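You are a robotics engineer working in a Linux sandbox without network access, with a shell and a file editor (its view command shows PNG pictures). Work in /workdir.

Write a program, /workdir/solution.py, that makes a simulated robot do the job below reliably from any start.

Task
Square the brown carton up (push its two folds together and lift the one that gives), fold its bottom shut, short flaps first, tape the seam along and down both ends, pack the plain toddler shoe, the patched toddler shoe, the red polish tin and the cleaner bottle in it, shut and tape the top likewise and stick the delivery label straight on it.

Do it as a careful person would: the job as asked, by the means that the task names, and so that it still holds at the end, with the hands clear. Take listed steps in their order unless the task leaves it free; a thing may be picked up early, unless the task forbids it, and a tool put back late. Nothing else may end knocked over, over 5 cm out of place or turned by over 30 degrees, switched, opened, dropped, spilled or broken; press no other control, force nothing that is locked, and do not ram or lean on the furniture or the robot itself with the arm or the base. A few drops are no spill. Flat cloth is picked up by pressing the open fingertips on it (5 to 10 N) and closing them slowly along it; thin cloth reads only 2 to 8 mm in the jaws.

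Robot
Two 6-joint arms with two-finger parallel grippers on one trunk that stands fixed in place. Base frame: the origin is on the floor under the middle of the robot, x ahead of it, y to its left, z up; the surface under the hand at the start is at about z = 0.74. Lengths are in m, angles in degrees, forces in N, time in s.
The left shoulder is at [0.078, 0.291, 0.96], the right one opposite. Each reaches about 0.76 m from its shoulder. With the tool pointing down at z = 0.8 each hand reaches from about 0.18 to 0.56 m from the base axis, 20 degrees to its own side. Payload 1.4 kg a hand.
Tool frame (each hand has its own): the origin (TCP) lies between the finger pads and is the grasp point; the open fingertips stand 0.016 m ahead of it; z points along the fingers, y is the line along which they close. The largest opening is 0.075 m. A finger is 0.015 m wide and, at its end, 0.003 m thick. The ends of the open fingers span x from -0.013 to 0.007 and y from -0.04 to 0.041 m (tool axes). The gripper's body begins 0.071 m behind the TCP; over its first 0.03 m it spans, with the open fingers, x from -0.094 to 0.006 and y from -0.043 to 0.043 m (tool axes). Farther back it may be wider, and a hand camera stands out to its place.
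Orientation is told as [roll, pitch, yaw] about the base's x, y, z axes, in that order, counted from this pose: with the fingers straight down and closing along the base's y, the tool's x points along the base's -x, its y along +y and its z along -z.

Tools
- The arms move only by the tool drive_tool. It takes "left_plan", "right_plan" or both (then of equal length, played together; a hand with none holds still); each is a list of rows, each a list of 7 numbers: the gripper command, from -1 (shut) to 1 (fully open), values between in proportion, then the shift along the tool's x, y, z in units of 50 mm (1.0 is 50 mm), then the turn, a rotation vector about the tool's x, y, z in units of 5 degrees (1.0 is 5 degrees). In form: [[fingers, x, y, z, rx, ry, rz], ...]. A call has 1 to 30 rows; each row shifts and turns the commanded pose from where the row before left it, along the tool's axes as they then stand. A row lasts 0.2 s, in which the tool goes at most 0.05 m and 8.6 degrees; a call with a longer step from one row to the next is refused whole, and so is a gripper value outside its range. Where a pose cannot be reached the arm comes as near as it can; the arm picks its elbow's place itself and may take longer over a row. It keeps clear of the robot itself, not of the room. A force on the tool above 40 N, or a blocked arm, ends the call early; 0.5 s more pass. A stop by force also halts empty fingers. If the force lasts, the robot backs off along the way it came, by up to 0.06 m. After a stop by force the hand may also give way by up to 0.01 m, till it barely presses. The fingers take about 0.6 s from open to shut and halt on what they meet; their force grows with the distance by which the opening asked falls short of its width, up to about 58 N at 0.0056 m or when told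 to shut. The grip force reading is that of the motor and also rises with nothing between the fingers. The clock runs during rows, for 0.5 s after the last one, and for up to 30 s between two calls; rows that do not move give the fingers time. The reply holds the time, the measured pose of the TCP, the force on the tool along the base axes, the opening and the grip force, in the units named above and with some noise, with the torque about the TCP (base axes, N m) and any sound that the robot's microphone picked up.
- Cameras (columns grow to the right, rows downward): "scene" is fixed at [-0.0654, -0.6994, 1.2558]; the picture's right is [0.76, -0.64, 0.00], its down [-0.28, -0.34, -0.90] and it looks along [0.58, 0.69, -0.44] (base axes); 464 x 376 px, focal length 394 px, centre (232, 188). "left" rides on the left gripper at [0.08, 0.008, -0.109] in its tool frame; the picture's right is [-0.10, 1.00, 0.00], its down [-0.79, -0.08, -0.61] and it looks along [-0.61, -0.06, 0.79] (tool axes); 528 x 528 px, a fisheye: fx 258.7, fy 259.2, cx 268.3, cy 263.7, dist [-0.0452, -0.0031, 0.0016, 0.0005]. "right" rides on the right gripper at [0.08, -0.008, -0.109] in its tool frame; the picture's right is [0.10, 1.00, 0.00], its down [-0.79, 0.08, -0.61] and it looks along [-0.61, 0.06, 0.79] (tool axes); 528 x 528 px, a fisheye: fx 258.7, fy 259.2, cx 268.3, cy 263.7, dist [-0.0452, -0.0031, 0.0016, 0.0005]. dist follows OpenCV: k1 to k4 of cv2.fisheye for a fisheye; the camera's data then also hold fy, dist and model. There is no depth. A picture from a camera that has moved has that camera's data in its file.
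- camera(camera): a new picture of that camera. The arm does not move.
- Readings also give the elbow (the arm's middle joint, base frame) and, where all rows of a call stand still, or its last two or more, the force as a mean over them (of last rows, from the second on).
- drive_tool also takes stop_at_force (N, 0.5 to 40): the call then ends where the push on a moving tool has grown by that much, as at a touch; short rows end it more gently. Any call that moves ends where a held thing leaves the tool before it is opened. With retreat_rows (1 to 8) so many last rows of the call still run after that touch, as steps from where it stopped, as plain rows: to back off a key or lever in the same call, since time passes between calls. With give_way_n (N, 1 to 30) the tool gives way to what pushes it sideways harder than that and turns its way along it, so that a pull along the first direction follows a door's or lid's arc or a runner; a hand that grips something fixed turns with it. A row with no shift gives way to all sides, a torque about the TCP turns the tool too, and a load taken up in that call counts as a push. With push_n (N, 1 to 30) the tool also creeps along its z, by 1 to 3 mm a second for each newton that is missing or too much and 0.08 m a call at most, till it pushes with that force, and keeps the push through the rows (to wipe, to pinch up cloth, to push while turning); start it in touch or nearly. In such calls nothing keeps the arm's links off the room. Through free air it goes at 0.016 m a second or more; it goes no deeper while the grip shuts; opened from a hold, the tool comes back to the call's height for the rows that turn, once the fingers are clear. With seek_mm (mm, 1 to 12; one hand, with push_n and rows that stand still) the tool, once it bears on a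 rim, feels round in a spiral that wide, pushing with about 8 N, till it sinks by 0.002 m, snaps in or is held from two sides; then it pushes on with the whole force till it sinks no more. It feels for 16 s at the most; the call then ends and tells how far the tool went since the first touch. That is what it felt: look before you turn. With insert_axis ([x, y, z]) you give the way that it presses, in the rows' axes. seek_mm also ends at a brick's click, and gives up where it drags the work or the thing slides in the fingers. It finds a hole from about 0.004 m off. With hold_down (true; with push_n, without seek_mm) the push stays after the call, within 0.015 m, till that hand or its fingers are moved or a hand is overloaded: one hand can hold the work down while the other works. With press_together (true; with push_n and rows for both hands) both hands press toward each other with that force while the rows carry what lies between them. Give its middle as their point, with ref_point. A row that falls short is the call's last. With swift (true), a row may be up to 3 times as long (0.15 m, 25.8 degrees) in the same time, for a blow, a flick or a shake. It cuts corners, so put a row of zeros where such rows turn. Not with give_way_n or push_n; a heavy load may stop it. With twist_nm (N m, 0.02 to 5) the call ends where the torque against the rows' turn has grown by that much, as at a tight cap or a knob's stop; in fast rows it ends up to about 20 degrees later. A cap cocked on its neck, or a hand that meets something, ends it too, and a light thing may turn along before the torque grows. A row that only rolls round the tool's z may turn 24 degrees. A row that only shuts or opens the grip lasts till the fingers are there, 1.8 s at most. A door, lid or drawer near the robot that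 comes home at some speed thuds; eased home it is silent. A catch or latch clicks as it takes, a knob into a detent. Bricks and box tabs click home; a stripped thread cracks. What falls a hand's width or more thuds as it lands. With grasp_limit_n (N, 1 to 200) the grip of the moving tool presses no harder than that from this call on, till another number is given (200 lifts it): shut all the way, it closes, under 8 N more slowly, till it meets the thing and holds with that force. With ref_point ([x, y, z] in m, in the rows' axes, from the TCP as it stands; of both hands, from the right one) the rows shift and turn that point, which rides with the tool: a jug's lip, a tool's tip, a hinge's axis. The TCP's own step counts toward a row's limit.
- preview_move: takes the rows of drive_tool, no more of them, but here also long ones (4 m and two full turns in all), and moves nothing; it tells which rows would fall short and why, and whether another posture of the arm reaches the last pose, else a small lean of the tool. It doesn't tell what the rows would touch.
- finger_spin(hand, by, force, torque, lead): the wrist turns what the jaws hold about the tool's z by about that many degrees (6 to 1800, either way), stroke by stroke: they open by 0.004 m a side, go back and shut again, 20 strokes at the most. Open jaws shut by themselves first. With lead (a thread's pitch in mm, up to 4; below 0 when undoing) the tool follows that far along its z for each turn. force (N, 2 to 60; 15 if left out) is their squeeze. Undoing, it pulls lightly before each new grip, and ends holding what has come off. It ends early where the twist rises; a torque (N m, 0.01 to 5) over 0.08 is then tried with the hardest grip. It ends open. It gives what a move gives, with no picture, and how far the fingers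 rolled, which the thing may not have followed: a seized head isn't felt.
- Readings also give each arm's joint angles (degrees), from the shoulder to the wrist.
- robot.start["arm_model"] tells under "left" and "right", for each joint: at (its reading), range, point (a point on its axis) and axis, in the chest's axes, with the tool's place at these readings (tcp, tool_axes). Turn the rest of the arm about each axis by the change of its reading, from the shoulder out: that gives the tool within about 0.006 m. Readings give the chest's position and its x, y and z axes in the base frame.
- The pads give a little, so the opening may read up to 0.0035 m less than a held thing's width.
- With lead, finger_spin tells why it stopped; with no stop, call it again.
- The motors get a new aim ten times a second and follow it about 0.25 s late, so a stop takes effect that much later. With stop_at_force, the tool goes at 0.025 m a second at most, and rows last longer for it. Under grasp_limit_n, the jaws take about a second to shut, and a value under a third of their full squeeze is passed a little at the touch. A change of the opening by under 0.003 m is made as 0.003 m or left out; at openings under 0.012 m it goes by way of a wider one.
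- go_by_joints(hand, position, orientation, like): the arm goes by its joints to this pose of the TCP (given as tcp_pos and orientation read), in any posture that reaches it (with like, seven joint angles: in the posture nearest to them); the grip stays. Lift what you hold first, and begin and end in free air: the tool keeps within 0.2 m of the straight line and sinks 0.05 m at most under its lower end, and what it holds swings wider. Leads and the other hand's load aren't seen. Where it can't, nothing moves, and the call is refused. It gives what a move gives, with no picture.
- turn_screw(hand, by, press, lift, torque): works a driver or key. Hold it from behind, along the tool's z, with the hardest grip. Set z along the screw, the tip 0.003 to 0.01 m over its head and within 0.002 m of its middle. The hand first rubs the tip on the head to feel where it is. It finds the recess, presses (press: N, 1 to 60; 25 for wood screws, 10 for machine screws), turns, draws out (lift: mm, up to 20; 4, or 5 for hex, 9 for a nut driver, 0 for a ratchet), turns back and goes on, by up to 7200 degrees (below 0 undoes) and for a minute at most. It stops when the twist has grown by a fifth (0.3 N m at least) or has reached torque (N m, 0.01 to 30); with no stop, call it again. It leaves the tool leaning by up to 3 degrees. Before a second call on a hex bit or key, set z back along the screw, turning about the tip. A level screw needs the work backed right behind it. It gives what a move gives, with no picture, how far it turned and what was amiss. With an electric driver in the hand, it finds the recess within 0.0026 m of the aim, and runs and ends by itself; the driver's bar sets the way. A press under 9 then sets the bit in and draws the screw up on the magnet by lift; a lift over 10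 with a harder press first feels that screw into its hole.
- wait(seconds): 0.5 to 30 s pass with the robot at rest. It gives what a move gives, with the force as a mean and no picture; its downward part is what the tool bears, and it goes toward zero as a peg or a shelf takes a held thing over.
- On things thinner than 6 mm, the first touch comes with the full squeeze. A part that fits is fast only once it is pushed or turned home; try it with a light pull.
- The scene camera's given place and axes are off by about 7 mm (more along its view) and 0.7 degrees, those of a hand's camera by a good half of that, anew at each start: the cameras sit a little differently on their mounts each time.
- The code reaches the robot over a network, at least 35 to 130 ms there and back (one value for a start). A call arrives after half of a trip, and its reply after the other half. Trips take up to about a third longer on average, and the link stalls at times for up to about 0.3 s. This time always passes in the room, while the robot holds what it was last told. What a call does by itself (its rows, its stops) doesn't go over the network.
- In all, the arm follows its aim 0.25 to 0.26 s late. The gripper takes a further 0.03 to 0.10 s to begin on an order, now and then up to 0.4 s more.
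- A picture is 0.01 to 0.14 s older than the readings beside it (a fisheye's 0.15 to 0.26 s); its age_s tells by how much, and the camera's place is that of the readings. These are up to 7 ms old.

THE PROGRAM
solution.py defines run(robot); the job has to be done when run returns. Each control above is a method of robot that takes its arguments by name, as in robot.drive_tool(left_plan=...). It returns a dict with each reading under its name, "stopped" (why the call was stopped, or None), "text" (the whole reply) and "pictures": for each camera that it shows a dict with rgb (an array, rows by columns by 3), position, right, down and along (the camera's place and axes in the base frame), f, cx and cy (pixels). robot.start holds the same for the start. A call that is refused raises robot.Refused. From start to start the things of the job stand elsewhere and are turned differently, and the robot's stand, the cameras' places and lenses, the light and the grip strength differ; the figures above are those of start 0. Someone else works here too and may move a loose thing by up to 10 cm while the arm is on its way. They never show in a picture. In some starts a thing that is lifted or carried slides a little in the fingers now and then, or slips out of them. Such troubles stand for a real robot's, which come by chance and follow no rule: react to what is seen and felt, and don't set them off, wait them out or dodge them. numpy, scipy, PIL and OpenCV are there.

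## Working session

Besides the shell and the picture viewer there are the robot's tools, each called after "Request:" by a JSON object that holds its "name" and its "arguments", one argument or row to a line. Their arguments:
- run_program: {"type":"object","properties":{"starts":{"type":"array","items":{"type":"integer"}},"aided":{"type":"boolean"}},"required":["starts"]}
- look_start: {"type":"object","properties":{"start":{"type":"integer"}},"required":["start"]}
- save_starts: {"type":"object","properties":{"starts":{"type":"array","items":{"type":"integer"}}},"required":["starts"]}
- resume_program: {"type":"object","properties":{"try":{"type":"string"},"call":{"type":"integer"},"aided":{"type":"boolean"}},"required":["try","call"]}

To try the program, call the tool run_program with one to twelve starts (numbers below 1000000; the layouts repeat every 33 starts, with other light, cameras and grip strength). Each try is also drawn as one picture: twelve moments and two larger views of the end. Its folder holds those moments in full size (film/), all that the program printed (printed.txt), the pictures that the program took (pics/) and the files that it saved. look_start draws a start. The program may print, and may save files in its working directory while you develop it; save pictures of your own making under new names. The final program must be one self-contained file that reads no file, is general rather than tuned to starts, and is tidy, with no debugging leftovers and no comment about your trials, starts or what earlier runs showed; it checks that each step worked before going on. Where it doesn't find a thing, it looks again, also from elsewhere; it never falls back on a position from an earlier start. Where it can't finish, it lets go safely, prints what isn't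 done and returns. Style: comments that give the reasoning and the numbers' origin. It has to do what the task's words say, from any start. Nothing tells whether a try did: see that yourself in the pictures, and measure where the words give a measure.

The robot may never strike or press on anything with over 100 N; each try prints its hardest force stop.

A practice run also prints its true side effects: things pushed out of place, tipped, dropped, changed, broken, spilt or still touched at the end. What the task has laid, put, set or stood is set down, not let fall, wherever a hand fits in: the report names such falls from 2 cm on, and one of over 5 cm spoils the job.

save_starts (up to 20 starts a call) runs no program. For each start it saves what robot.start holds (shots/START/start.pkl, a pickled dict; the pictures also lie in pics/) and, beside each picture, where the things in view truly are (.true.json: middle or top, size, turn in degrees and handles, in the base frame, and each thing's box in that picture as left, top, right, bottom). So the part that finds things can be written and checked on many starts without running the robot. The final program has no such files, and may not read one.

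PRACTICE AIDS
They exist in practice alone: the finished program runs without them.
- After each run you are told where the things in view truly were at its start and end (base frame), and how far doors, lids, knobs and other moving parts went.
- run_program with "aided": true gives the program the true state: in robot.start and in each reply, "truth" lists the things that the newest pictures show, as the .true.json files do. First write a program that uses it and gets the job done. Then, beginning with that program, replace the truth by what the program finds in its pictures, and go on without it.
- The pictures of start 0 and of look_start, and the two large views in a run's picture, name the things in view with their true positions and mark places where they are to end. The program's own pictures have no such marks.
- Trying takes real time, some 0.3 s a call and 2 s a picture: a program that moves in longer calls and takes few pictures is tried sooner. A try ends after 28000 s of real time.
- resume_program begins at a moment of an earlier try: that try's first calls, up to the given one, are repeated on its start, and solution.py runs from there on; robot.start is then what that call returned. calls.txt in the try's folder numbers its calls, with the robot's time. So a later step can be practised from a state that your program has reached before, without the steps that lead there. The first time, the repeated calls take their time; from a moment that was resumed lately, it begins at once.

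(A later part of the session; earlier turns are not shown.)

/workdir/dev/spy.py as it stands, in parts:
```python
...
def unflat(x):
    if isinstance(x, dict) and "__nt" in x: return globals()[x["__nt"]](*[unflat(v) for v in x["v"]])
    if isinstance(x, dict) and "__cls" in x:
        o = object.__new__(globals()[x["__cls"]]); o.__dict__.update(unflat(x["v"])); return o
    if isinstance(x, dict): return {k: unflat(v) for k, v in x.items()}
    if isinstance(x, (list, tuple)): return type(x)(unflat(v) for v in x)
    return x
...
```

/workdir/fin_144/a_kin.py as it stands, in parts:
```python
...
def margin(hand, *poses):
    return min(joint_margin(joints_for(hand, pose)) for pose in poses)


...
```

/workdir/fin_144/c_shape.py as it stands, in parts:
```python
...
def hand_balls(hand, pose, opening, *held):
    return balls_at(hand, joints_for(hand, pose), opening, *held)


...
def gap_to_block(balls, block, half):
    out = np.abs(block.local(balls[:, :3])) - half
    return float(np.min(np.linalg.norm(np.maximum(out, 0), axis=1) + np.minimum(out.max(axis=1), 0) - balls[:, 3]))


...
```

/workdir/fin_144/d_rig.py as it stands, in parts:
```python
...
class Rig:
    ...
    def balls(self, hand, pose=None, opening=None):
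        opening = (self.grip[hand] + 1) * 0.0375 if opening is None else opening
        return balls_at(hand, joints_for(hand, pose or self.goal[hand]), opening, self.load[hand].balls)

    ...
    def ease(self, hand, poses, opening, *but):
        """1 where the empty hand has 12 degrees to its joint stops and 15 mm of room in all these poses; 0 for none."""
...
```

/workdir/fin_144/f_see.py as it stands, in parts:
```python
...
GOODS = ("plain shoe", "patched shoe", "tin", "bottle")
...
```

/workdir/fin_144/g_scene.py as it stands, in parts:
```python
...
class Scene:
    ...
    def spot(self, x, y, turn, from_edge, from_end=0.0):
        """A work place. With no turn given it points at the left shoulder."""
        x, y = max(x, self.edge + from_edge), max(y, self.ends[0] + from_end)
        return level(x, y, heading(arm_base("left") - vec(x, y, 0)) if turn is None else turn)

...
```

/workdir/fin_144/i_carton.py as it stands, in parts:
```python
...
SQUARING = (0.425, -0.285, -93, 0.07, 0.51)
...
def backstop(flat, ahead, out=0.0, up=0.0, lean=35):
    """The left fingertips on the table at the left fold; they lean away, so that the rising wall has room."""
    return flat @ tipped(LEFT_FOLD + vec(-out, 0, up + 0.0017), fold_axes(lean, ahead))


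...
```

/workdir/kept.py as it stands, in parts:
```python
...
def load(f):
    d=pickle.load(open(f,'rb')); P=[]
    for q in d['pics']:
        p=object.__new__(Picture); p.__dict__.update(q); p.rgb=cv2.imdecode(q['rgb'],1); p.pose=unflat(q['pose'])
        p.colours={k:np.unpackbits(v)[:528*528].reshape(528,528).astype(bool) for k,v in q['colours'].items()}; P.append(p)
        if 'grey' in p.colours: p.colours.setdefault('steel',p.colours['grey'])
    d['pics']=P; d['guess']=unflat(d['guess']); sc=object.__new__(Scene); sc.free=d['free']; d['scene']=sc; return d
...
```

```bash
cd /workdir; grep -v '^#' runs/145_start323/log.txt | head -30 | cut -c1-200; cat > /tmp/t.py <<'E'
import sys; sys.path.insert(0,'/workdir')
from kept import *
S=pickle.load(open('/workdir/runs/145_start323/states.pkl','rb'))
sc=unflat(pickle.loads(zlib.decompress([v for v in S.values() if v[1]==1][0][2])))
flat_=sc.spot(*SQUARING); print(flat_.p, sc.edge, sc.ends)
for k in (0,10,20,-10,30):
    P=[backstop(flat_,k,0.014,up) for up in (0.004,0.06)]
    print(k, margin('left',*P), sc.rig.ease('left',P,0,'carton','gun',*GOODS))
    for key,(b,h) in sc.rig.blocks.items():
        g=min(gap_to_block(sc.rig.balls('left',p,0) if 0 else hand_balls('left',p,0),b,h) for p in P)
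        if g<0.03: print('   ',key,round(g,3))
E
python3 /tmp/t.py; grep -n "def ease" -A22 fin/d_rig.py; grep -n "def room" -A12 fin/d_rig.py; grep -n "^def best" -A25 fin/*.py | head -40;  grep -n "^def easiest" -A15 fin/*.py
```

```text
== 0 look round  call 0 t0 cpu1
calibrate 1230 [201 121 207 198 211  36 163 230 174 141 177  48  56  76  74  73 146  93  35] miss 0.4 play 0.62 errors 0.7
   search gun 0.525 -0.484 -15 q0.80 
   search carton 0.416 -0.161 -4 off -65 1 92 q0.95 
   card 0.805 -0.3 0.11
   search label 0.602 0.282 -15 off -1 -1 -0 q0.89 
   search plain shoe 0.451 0.262 202 off -2 -1 -0 q0.56 
   search patched shoe 0.447 0.148 346 off -1 1 1 q0.49 
   search tin 0.588 0.123 0 off -1 -1 0 q0.71 
   search bottle 0.706 0.145 0 off -1 -2 0 q0.63 
   clutter [0.49 0.02] [0.04 0.27]
   clutter [ 0.52 -0.72] [0.04 0.04]
   clutter [ 0.83 -0.73] [0.16 0.09]
   clutter [ 0.89 -0.56] [0.03 0.04]
   edge 0.3 ends [-0.775  0.475]
== 1 put the tape gun aside  call 59 t76 cpu24
TROUBLE  no way is found to reach the left fold | best < backstop_lean < work_room < put_gun_aside
== 1 put the tape gun aside  call 64 t101 cpu24
TROUBLE  no way is found to reach the left fold | best < backstop_lean < work_room < put_gun_aside
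== 1 put the tape gun aside  call 69 t104 cpu24
TROUBLE  no way is found to reach the left fold | best < backstop_lean < work_room < put_gun_aside
== 1 put the tape gun aside  call 74 t107 cpu24
TROUBLE  no way is found to reach the left fold | best < backstop_lean < work_room < put_gun_aside
== 1 put the tape gun aside  call 79 t110 cpu24
TROUBLE  no way is found to reach the left fold | best < backstop_lean < work_room < put_gun_aside
== 1 put the tape gun aside  call 84 t113 cpu24
TROUBLE  no way is found to reach the left fold | best < backstop_lean < work_room < put_gun_aside
== 27 put the tape gun back  call 89 t116 cpu24
== 28 take the hands away  call 89 t116 cpu24
[ 0.425 -0.265  0.74 ] 0.3000000000000002 [-0.775  0.475]
0 26.428755417308523 -2.1947726050870386
    table 0.005
    carton 0 -0.008
    clutter 1 -0.033
10 34.7175295656613 -2.5273999608191273
    table 0.004
    carton 0 -0.008
    clutter 1 -0.038
20 41.168516079163815 -2.513393388652197
    table 0.004
    carton 0 -0.008
    clutter 1 -0.038
-10 14.325795405386586 -2.5563101727237147
    table 0.004
    carton 0 -0.008
    clutter 1 -0.038
30 46.295871371805646 -2.5575127882998596
    table 0.003
    carton 0 -0.008
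    clutter 1 -0.038
170:    def ease(self, hand, poses, opening, *but):
171-        """1 where the empty hand has 12 degrees to its joint stops and 15 mm of room in all these poses; 0 for none."""
172-        ease = min(1, margin(hand, *poses) / 12)
173-        for pose in poses:
174-            if ease > 0:  # the arm's own errors may take up that margin; 4 degrees beyond a stop are borne
175-                ease = min(ease, (joint_margin(self.arms[hand].readings(pose)) + 4) / 12)
176-            if ease > 0:
177-                balls = hand_balls(hand, pose, opening)
178-                ease = min(ease, self.room(balls, "table", *but) / 0.015, gap_to_block(balls, *self.blocks["table"]) / 0.002)
179-        return ease
180-
181-    def travel(self, hand, goal, speed=0.21):
182-        """Free travel by the joints, round the known things and the other arm."""
183-        self.anchor(hand)
184-        other, opening = self.balls(OTHER[hand]), (self.grip[hand] + 1) * 0.0375
185-
186-        def gaps(q):
187-            balls = balls_at(hand, q, opening, self.load[hand].balls)
188-            return balls[0, :3], vec(gap_between(balls, other), *(gap_to_block(balls, *b) for b in self.blocks.values()))
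189-
190-        def clear(q):
191-            # Near either end less room will do, but it has to grow with the distance from there.
192-            tip, have = gaps(q)
166:    def room(self, balls, *but):
167-        """The least gap between the balls and the known things, but for those whose names begin so."""
168-        return min(gap_to_block(balls, *block) for name, block in self.blocks.items() if not name.startswith(but))
169-
170-    def ease(self, hand, poses, opening, *but):
171-        """1 where the empty hand has 12 degrees to its joint stops and 15 mm of room in all these poses; 0 for none."""
172-        ease = min(1, margin(hand, *poses) / 12)
173-        for pose in poses:
174-            if ease > 0:  # the arm's own errors may take up that margin; 4 degrees beyond a stop are borne
175-                ease = min(ease, (joint_margin(self.arms[hand].readings(pose)) + 4) / 12)
176-            if ease > 0:
177-                balls = hand_balls(hand, pose, opening)
178-                ease = min(ease, self.room(balls, "table", *but) / 0.015, gap_to_block(balls, *self.blocks["table"]) / 0.002)
fin/h_goods.py:28:def best(options, merit, what):
fin/h_goods.py-29-    most, found = easiest(options, merit)
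fin/h_goods.py-30-    if most <= 0:
fin/h_goods.py-31-        raise Trouble(f"no way is found to {what}")
fin/h_goods.py-32-    log("   best", what, found if not isinstance(found, Pose) and len(str(found)) < 60 else "", round(most, 2))
fin/h_goods.py-33-    return found
fin/h_goods.py-34-
fin/h_goods.py-35-
fin/h_goods.py-36-# How a thing is held: the hand's pose in the thing's frame, the opening to come with, the least and the most
fin/h_goods.py-37-# that the jaws read on it, and their force.
fin/h_goods.py-38-Grip = collections.namedtuple("Grip", "pose opening widths force")
fin/h_goods.py-39-PAD, PAD_TIP = vec(-0.009, 0, 0), vec(-0.003, 0, 0.011)  # the pads' middle, and their end
fin/h_goods.py-40-
fin/h_goods.py-41-
fin/h_goods.py-42-def shoe_grip(side, ramp, lean):
fin/h_goods.py-43-    """A shoe's sides taper, and it slips from a grip across them. So one finger goes inside and pinches the collar;
fin/h_goods.py-44-    with the hand tilted by 13 degrees, as the collar is, the shoe stays level."""
fin/h_goods.py-45-    tip = vec(-0.043 if ramp == 0 else -0.037, 0.02 * side, 0.02)
fin/h_goods.py-46-    return Grip(tipped(tip, rot(vec(1, 0, 0), 13 * side) @ leaning(ramp, lean)), 0.029, (0.0012, 0.012), 35)
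fin/h_goods.py-47-
fin/h_goods.py-48-
fin/h_goods.py-49-def round_grip(name, direction, lean):
fin/h_goods.py-50-    """Far off, the hand leans so much that its camera nears the table: then it takes the tin with its tips, the bottle by its cap."""
fin/h_goods.py-51-    if name == "tin":
fin/h_goods.py-52-        height, width, point = (0.02, 0.058, PAD) if lean <= 52 else (0.016, 0.058, PAD_TIP)
fin/h_goods.py-53-    else:
fin/h_goods.py:18:def easiest(options, merit):
fin/h_goods.py-19-    """The first option of full merit (1), else the best one, after its merit; (0, None) if none has any."""
fin/h_goods.py-20-    found = (0.0, None)
fin/h_goods.py-21-    for option in options:
fin/h_goods.py-22-        found = max(found, (merit(option), option), key=lambda f: f[0])
fin/h_goods.py-23-        if found[0] >= 1:
fin/h_goods.py-24-            break
fin/h_goods.py-25-    return found
fin/h_goods.py-26-
fin/h_goods.py-27-
fin/h_goods.py-28-def best(options, merit, what):
fin/h_goods.py-29-    most, found = easiest(options, merit)
fin/h_goods.py-30-    if most <= 0:
fin/h_goods.py-31-        raise Trouble(f"no way is found to {what}")
fin/h_goods.py-32-    log("   best", what, found if not isinstance(found, Pose) and len(str(found)) < 60 else "", round(most, 2))
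fin/h_goods.py-33-    return found
```

```bash
cd /workdir && cat runs/144_start327/calls.txt | sed -n 140,420p | cut -c1-170 | awk 'NR%1==0' | grep -n "" | sed -n '1,5p'; grep -c "" runs/144_start327/calls.txt; ls runs/144_start327/pics | grep png | tr '\n' ' '; grep -v '^#' runs/145_start327/log.txt | sed -n '/== 0/,/== 14/p' | grep -v "^   R \|angles\|watch\|wall" | cut -c1-150
```

```text
1:140 279.7 s drive_tool
2:141 280.9 s drive_tool
3:142 284.5 s drive_tool
4:143 285.6 s wait
5:144 285.7 s camera
515
000_left.png 000_right.png 000_scene.png 002_left.png 004_right.png 010_left.png 014_left.png 017_left.png 021_left.png 025_left.png 028_left.png 032_left.png 035_left.png 039_left.png 044_right.png 048_right.png 051_right.png 055_right.png 058_right.png 062_right.png 066_right.png 070_right.png 075_right.png 081_right.png 097_right.png 111_right.png 124_right.png 155_right.png 159_right.png 173_right.png 177_right.png 198_right.png 201_right.png 208_right.png 212_right.png 223_right.png 226_right.png 246_right.png 249_right.png 263_right.png 266_right.png 294_right.png 297_right.png 300_right.png 305_right.png 314_right.png 360_right.png 363_right.png 377_right.png 380_right.png 384_right.png 387_right.png 399_right.png 402_right.png 405_right.png 408_right.png 412_right.png 415_right.png 427_right.png 430_right.png 433_right.png 436_right.png 440_right.png 443_right.png 455_right.png 458_right.png 461_right.png 464_right.png 468_right.png 471_right.png 483_right.png 486_right.png 489_right.png 492_right.png 496_right.png 499_right.png 506_right.png 509_right.png 512_right.png 515_right.png 518_right.png 521_right.png 529_right.png 532_right.png 535_right.png 538_right.png 541_right.png 544_right.png 547_right.png 552_right.png 565_right.png == 0 look round  call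 0 t0 cpu0
calibrate 939 [132   8 183 181 112   0 108 177 160 123 191  58  27  84  42  65 133  64  30] miss 0.33 play 0.62 errors 0.68
   search gun 0.534 -0.485 36 q0.76 
   search carton 0.516 -0.120 -73 off 3 -0 1 q1.01 
   card 0.84 -0.3 0.12
   search label 0.618 0.292 6 off 4 2 1 q0.91 
   search plain shoe 0.478 0.314 -12 off 7 1 -0 q0.54 
   search patched shoe 0.471 0.162 352 off 4 2 0 q0.48 
   search tin 0.680 0.088 0 off 5 2 0 q0.78 
   search bottle 0.565 0.401 0 off 4 2 0 q0.63 
   clutter [ 0.59 -0.66] [0.04 0.05]
   clutter [ 0.86 -0.67] [0.1  0.11]
   edge 0.355 ends [-0.72   0.525]
== 1 put the tape gun aside  call 59 t77 cpu23
   best reach the left fold 0 1
   best reach the left fold 0 1
   search gun 0.534 -0.485 36 off 8 4 -0 q0.69 
   best carry the gun  1
   search gun 0.535 -0.484 37 off 9 5 1 q0.78 
== 2 put the goods aside  call 76 t123 cpu24
== 3 slide the flat carton into reach  call 77 t126 cpu24
   search carton 0.519 -0.118 -73 off 6 1 1 q0.99 
   best reach the flat carton (33, 0) 1
   best reach the flat carton (33, 0) 1
   search carton 0.450 -0.199 -88 off 7 1 2 q1.05 
   best reach the flat carton (33, 0) 1
   best reach the flat carton (33, 0) 1
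   search carton 0.436 -0.207 -92 off 8 0 1 q1.02 
== 4 square the carton up  call 102 t175 cpu25
   best reach the left fold 0 1
   best back the left fold 52 2
   table left -0.0023
   table right -0.0022
   edge 0.1977 0.0081
   edge 0.1978 0.0098
   carton 0.436 -0.113 89 off 4 4 1 shear 3 q1.02
== 5 stand it bottom up  call 140 t260 cpu26
   best stand the carton up -8 1.59
   carton 0.467 -0.164 108 off 6 6 0 shear -3 q0.98
== 6 fold the short bottom flaps  call 156 t293 cpu28
   best reach the short flaps 0 1.26
   best reach the short flaps 10 1.47
   carton 0.468 -0.164 108 off 4 6 1 shear 0 q0.95
== 7 bring it between the hands  call 187 t349 cpu29
   best reach the near flap 10 0.98
   carton 0.464 -0.107 134 off 1 7 -0 shear 0 q1.00
== 8 have the tape gun ready  call 203 t373 cpu30
== 9 fold the long bottom flaps  call 203 t373 cpu30
   long margins {'left': [28, 31, 38], 'right': [49, 47, 47]}
   carton 0.472 -0.112 135 off 4 5 1 shear 2 q0.99
== 10 tape the bottom  call 242 t412 cpu30
   search gun 0.344 -0.661 25 off 10 3 0 q0.80 
   best grip the gun  1
   search gun 0.345 -0.662 25 off 11 2 0 q0.83 
   gun in hand [0.0005 2.5   ] q0.96
== 11 put the tape gun aside again  call 296 t516 cpu32
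== 12 tip the carton over  call 303 t535 cpu33
   carton 0.474 -0.114 134 off 7 4 0 shear 2 q1.03
   best reach the carton's ends 0.5 1.74
   best reach the carton's ends 1.0 3.57
   carton 0.514 -0.153 88 off 4 4 -0 shear -2 q0.99
== 13 stand it upright  call 325 t577 cpu34
   best stand the carton up -8 2.33
   carton 0.453 -0.287 97 off 6 4 0 shear -2 q0.99
== 14 pack the plain shoe  call 341 t609 cpu37
```

```bash
cd /workdir && python3 - <<'E'
import cv2,numpy as np,glob
names=[155,159,173,177,198,201,208,212,223,226,246,249,360,363,377,380,384,387,399,402,405,408,412,415]
ims=[]
for n in names:
    im=cv2.imread('runs/144_start327/pics/%03d_right.png'%n); im=cv2.resize(im,(300,300),interpolation=cv2.INTER_AREA)[::-1,::-1].copy(); cv2.putText(im,str(n),(5,20),0,0.7,(0,255,255),2); ims.append(im)
cv2.imwrite('v/m1.png',np.vstack([np.hstack(ims[i:i+6]) for i in range(0,24,6)]))
E
grep -n "def locate_carton" -B60 -A60 fin/g_scene.py | cut -d- -f2- | cut -c1-190; grep -n camera runs/144_start327/calls.txt | sed -n 20,70p | cut -d: -f2 | tr '\n' ';'
```

```text
                    blank_out(picture, block, half + 0.01)
            agrees, place, shape = max(map(anywhere, FALLEN.get(name, [shape])), key=lambda t: t[0])
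        else:
            agrees, place, _ = fitted(shape, self.places[name]) if name in self.places else (0, None, shape)
            if agrees < shape.sure or np.linalg.norm((place - self.places[name])[:2]) > 0.015:
                agrees, place, _ = max(anywhere(shape), (agrees, place, shape), key=lambda t: t[0])
        if len(pictures) < 6: keep(name, pictures, self.places.get(name), place)  # dev
        log("   search", name, compare(name, place), "q%.2f" % agrees, "" if shape.lie.r[2, 2] > 0.9 else shape.lie.r[2].round(1))
        if agrees >= shape.sure:
            self.put(name, place, shape)
            self.dropped.discard(name)
        return agrees >= shape.sure

    def locate(self, name, hand, pictures=()):
        """Finds a thing in the pictures, or else in new ones: of where it was, then of the whole table."""
        def more():
            if name in self.places:
                distance = 0.15 + 1.2 * THINGS[name].spot[2] + 0.12 * (name in self.dropped)
                yield from itertools.islice(self.views(hand, self.at(name).at(THINGS[name].spot[1]) * (1, 1, 0) + TABLE_Z * UP, distance, 68), 2)
                self.dropped.add(name)  # it may have been knocked over
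            if self.untaped:  # the left hand has to let the flaps go first
                return
            for h in (hand, OTHER[hand]):
                self.rig.park(OTHER[h])
                for x, y in ((0.4, 0.0), (0.6, 0.05), (0.55, 0.3 * SIDE[h]), (0.35, 0.3 * SIDE[h]), (0.45, 0.55 * SIDE[h])):
                    yield from itertools.islice(self.views(h, vec(x, y - 0.1 * (h == "right"), TABLE_Z), 0.32, 60), 1)

        if not (pictures and self.search(name, pictures)):
            pictures = []
            for picture in more():
                pictures.append(picture)
                if len(pictures) > (name in self.dropped) and self.search(name, pictures):  # it takes two to tell how it lies
                    break
            else:
                raise Trouble(f"the {name} is not to be seen")
            if len(pictures) > 2:
                self.rig.park(OTHER[hand])
        return self.at(name)

    def known(self, name, hand):
        """Where a thing lies; one that has fallen is looked for first."""
        return self.locate(name, hand) if name in self.dropped else self.at(name)

    def set_carton(self, carton):
        self.remove("carton")
        self.carton, self.rig.blocks["carton"] = carton, carton.block()

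    def carton_pictures(self, *hands):
        """Two pictures of the carton, low enough to show where it meets the table."""
        pictures = []
        for h in hands:
            pictures += itertools.islice(self.views(h, self.carton.block()[0].p - 0.03 * UP, 0.36, 45), 2 // len(hands))
        return pictures

    def fit_carton(self, pictures, carton, shear_step=0.0):
        x = (*carton.place, carton.shear)
        for steps in ((0.02, 0.02, 6, 0), (0.006, 0.006, 2, shear_step)):
            x, agrees = fit(pictures, lambda x: carton.at(x).looks(), x, steps, self.on_table, leeway=0.04, most=4, halvings=4)
        return carton.at(x), agrees

254:    def locate_carton(self, *hands, shear_step=0.0):
        """Fits the carton where it should be; failing that, from guesses all round and with new pictures."""
        pictures = self.carton_pictures(*hands)
        carton, agrees = max((self.fit_carton(pictures, c, shear_step) for c in (self.carton, *self.outcomes)), key=lambda f: f[1])
        for _ in range(2):
            if agrees < 0.8:
                guesses = itertools.product((-0.07, 0, 0.07), (-0.07, 0, 0.07), (-25, 0, 25))
                carton, agrees = max((self.fit_carton(pictures, carton.at(carton.place + by), shear_step) for by in guesses), key=lambda f: f[1])
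                self.set_carton(carton)
                pictures = self.carton_pictures(*hands)
                carton, agrees = self.fit_carton(pictures, carton, shear_step)
        self.set_carton(carton)
        keep("carton", pictures, carton, vec(*carton.place, carton.shear))  # dev
        log("   carton", compare("box", carton), "shear %.0f q%.2f" % (carton.shear, agrees))
        if agrees < 0.8:
            raise Trouble("the carton does not look as it should")
        self.outcomes = []
        return carton
62 103.2 s camera;67 108.9 s camera;80 130.0 s camera;91 154.1 s camera;102 175.0 s camera;128 252.6 s camera;131 255.8 s camera;144 285.7 s camera;147 288.5 s camera;166 325.2 s camera;169 328.0 s camera;176 337.7 s camera;179 340.6 s camera;189 364.5 s camera;192 367.3 s camera;210 417.4 s camera;213 420.3 s camera;226 441.5 s camera;229 444.2 s camera;255 478.5 s camera;258 481.9 s camera;261 486.2 s camera;266 494.6 s camera;274 511.6 s camera;317 611.7 s camera;320 615.0 s camera;333 643.5 s camera;336 646.7 s camera;339 652.7 s camera;342 655.3 s camera;354 676.6 s camera;357 679.2 s camera;360 684.1 s camera;363 686.9 s camera;366 691.8 s camera;369 694.6 s camera;381 715.5 s camera;384 718.3 s camera;387 723.1 s camera;390 726.0 s camera;393 731.4 s camera;396 734.1 s camera;408 755.8 s camera;411 758.6 s camera;414 763.7 s camera;417 766.5 s camera;420 771.9 s camera;423 774.9 s camera;435 796.3 s camera;438 799.1 s camera;441 804.0 s camera;
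```

View /workdir/v/m1.png

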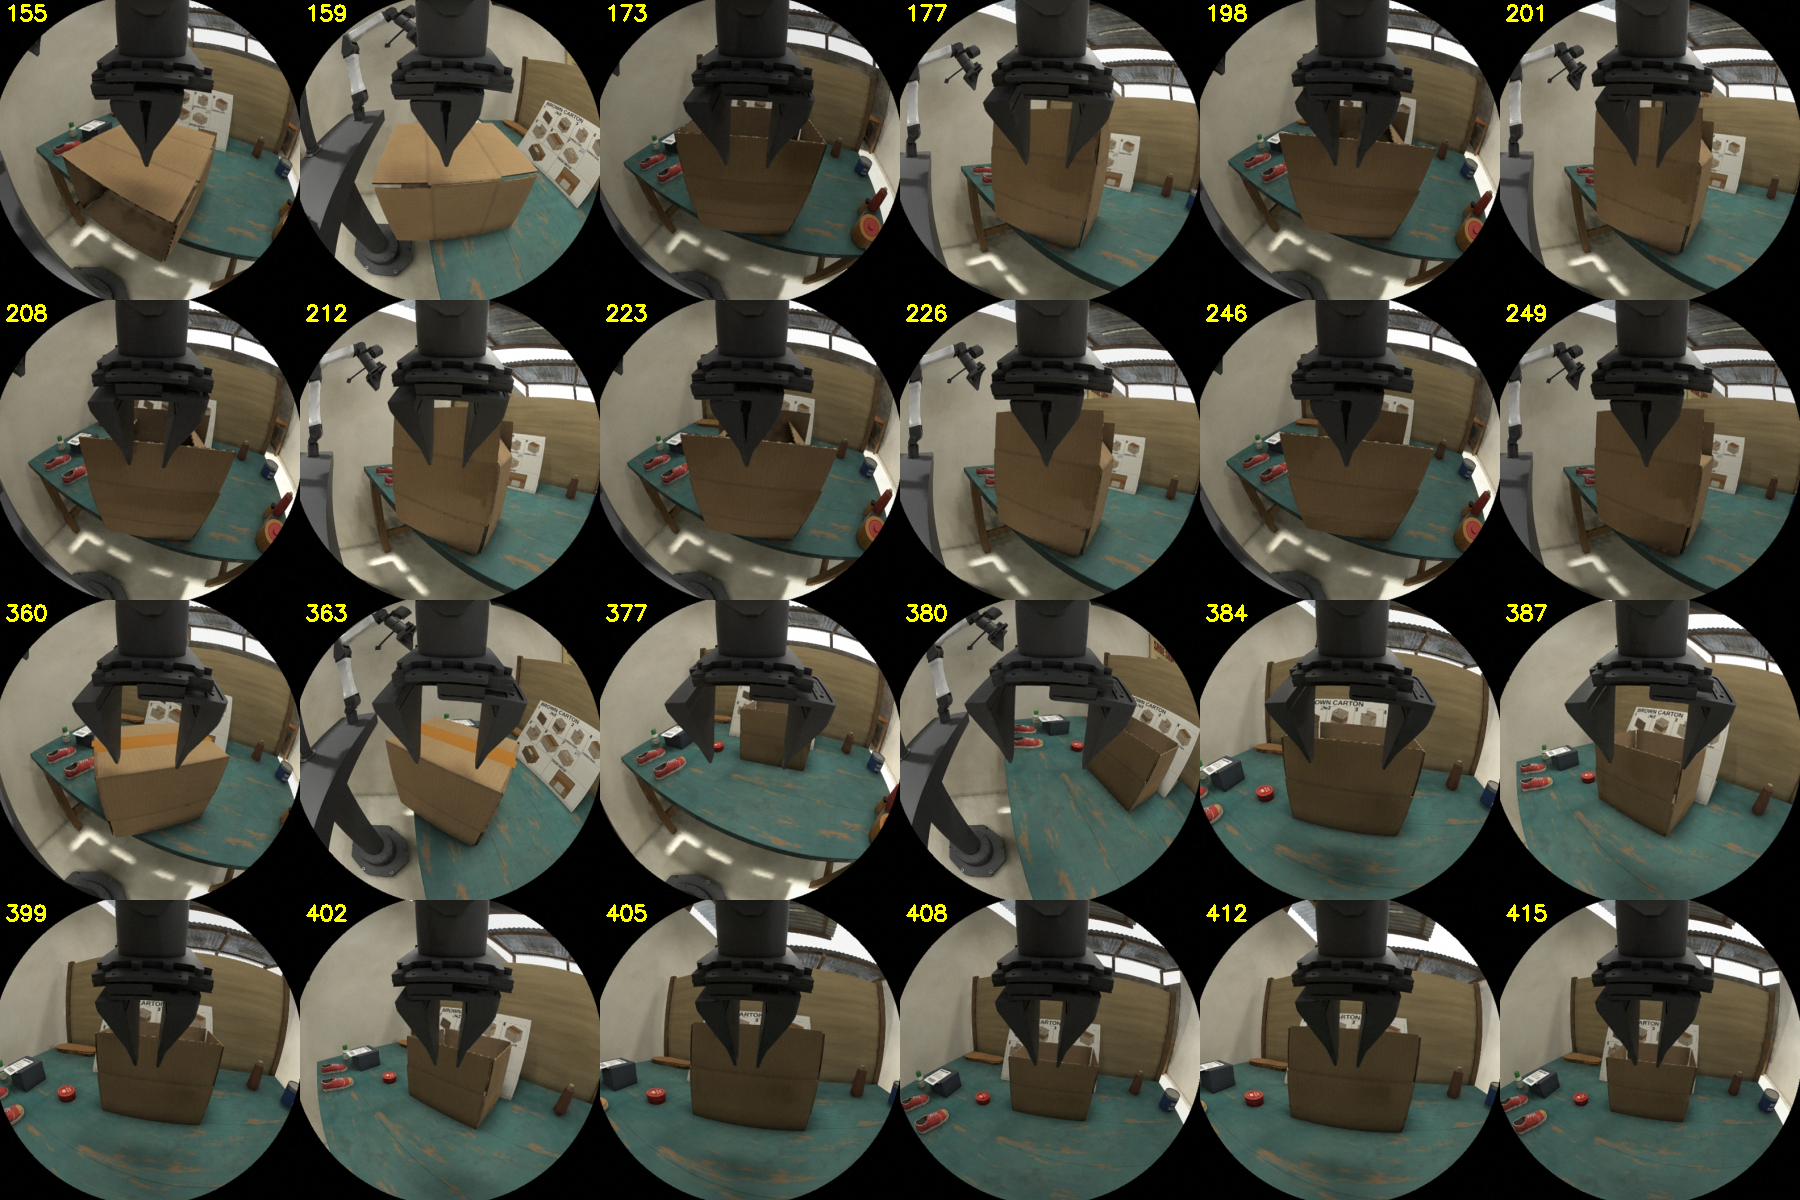

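```bash
cd /workdir; ls; wc -l fin/*
```

```text
__pycache__
ba0.py
ba1.py
ba2.py
build.sh
ctx.sh
dev
dl.sh
dry.py
dryall.sh
dumptrue.py
ed.py
exp_pack.py
fin
fin_107
fin_117
fin_119
fin_128
fin_137
fin_143
fin_144
final.py
final_144.py
fitk.py
go.py
kept.py
last.sh
lay.py
lg.sh
mont.py
o1.py
o10.py
o11.py
o12.py
o13.py
o14.py
o15.py
o16.py
o17.py
o18.py
o19.py
o2.py
o20.py
o21.py
o3.py
o4.py
o5.py
o6.py
o7.py
o8.py
o9.py
off.py
pics
probe
reach.py
runs
shape.py
shots
show.py
solution.py
src
st
start0
sum.sh
surv.py
sv.py
t1.py
t2.py
t3.py
t_body.py
t_body2.py
t_body3.py
t_bot.py
t_cal.py
t_cal2.py
t_cams.py
t_fall.py
t_find.py
t_fit.py
t_gun.py
t_gun3.py
t_gun4.py
t_k.py
t_k2.py
t_k3.py
t_lab.py
t_leg.py
t_model.py
t_piv.py
t_rec.py
t_roll.py
t_shoe.py
t_shoe2.py
t_state.py
t_tin.py
t_tint.py
t_top.py
t_true.py
t_x.py
tops.py
unused.py
v
vlib.py
zoom.py
   211 fin/a_kin.py
    29 fin/b_cam.py
    57 fin/c_shape.py
   244 fin/d_rig.py
   103 fin/e_calib.py
   310 fin/f_see.py
   271 fin/g_scene.py
   326 fin/h_goods.py
   476 fin/i_carton.py
   359 fin/j_seal.py
   115 fin/k_job.py
  2501 total
```

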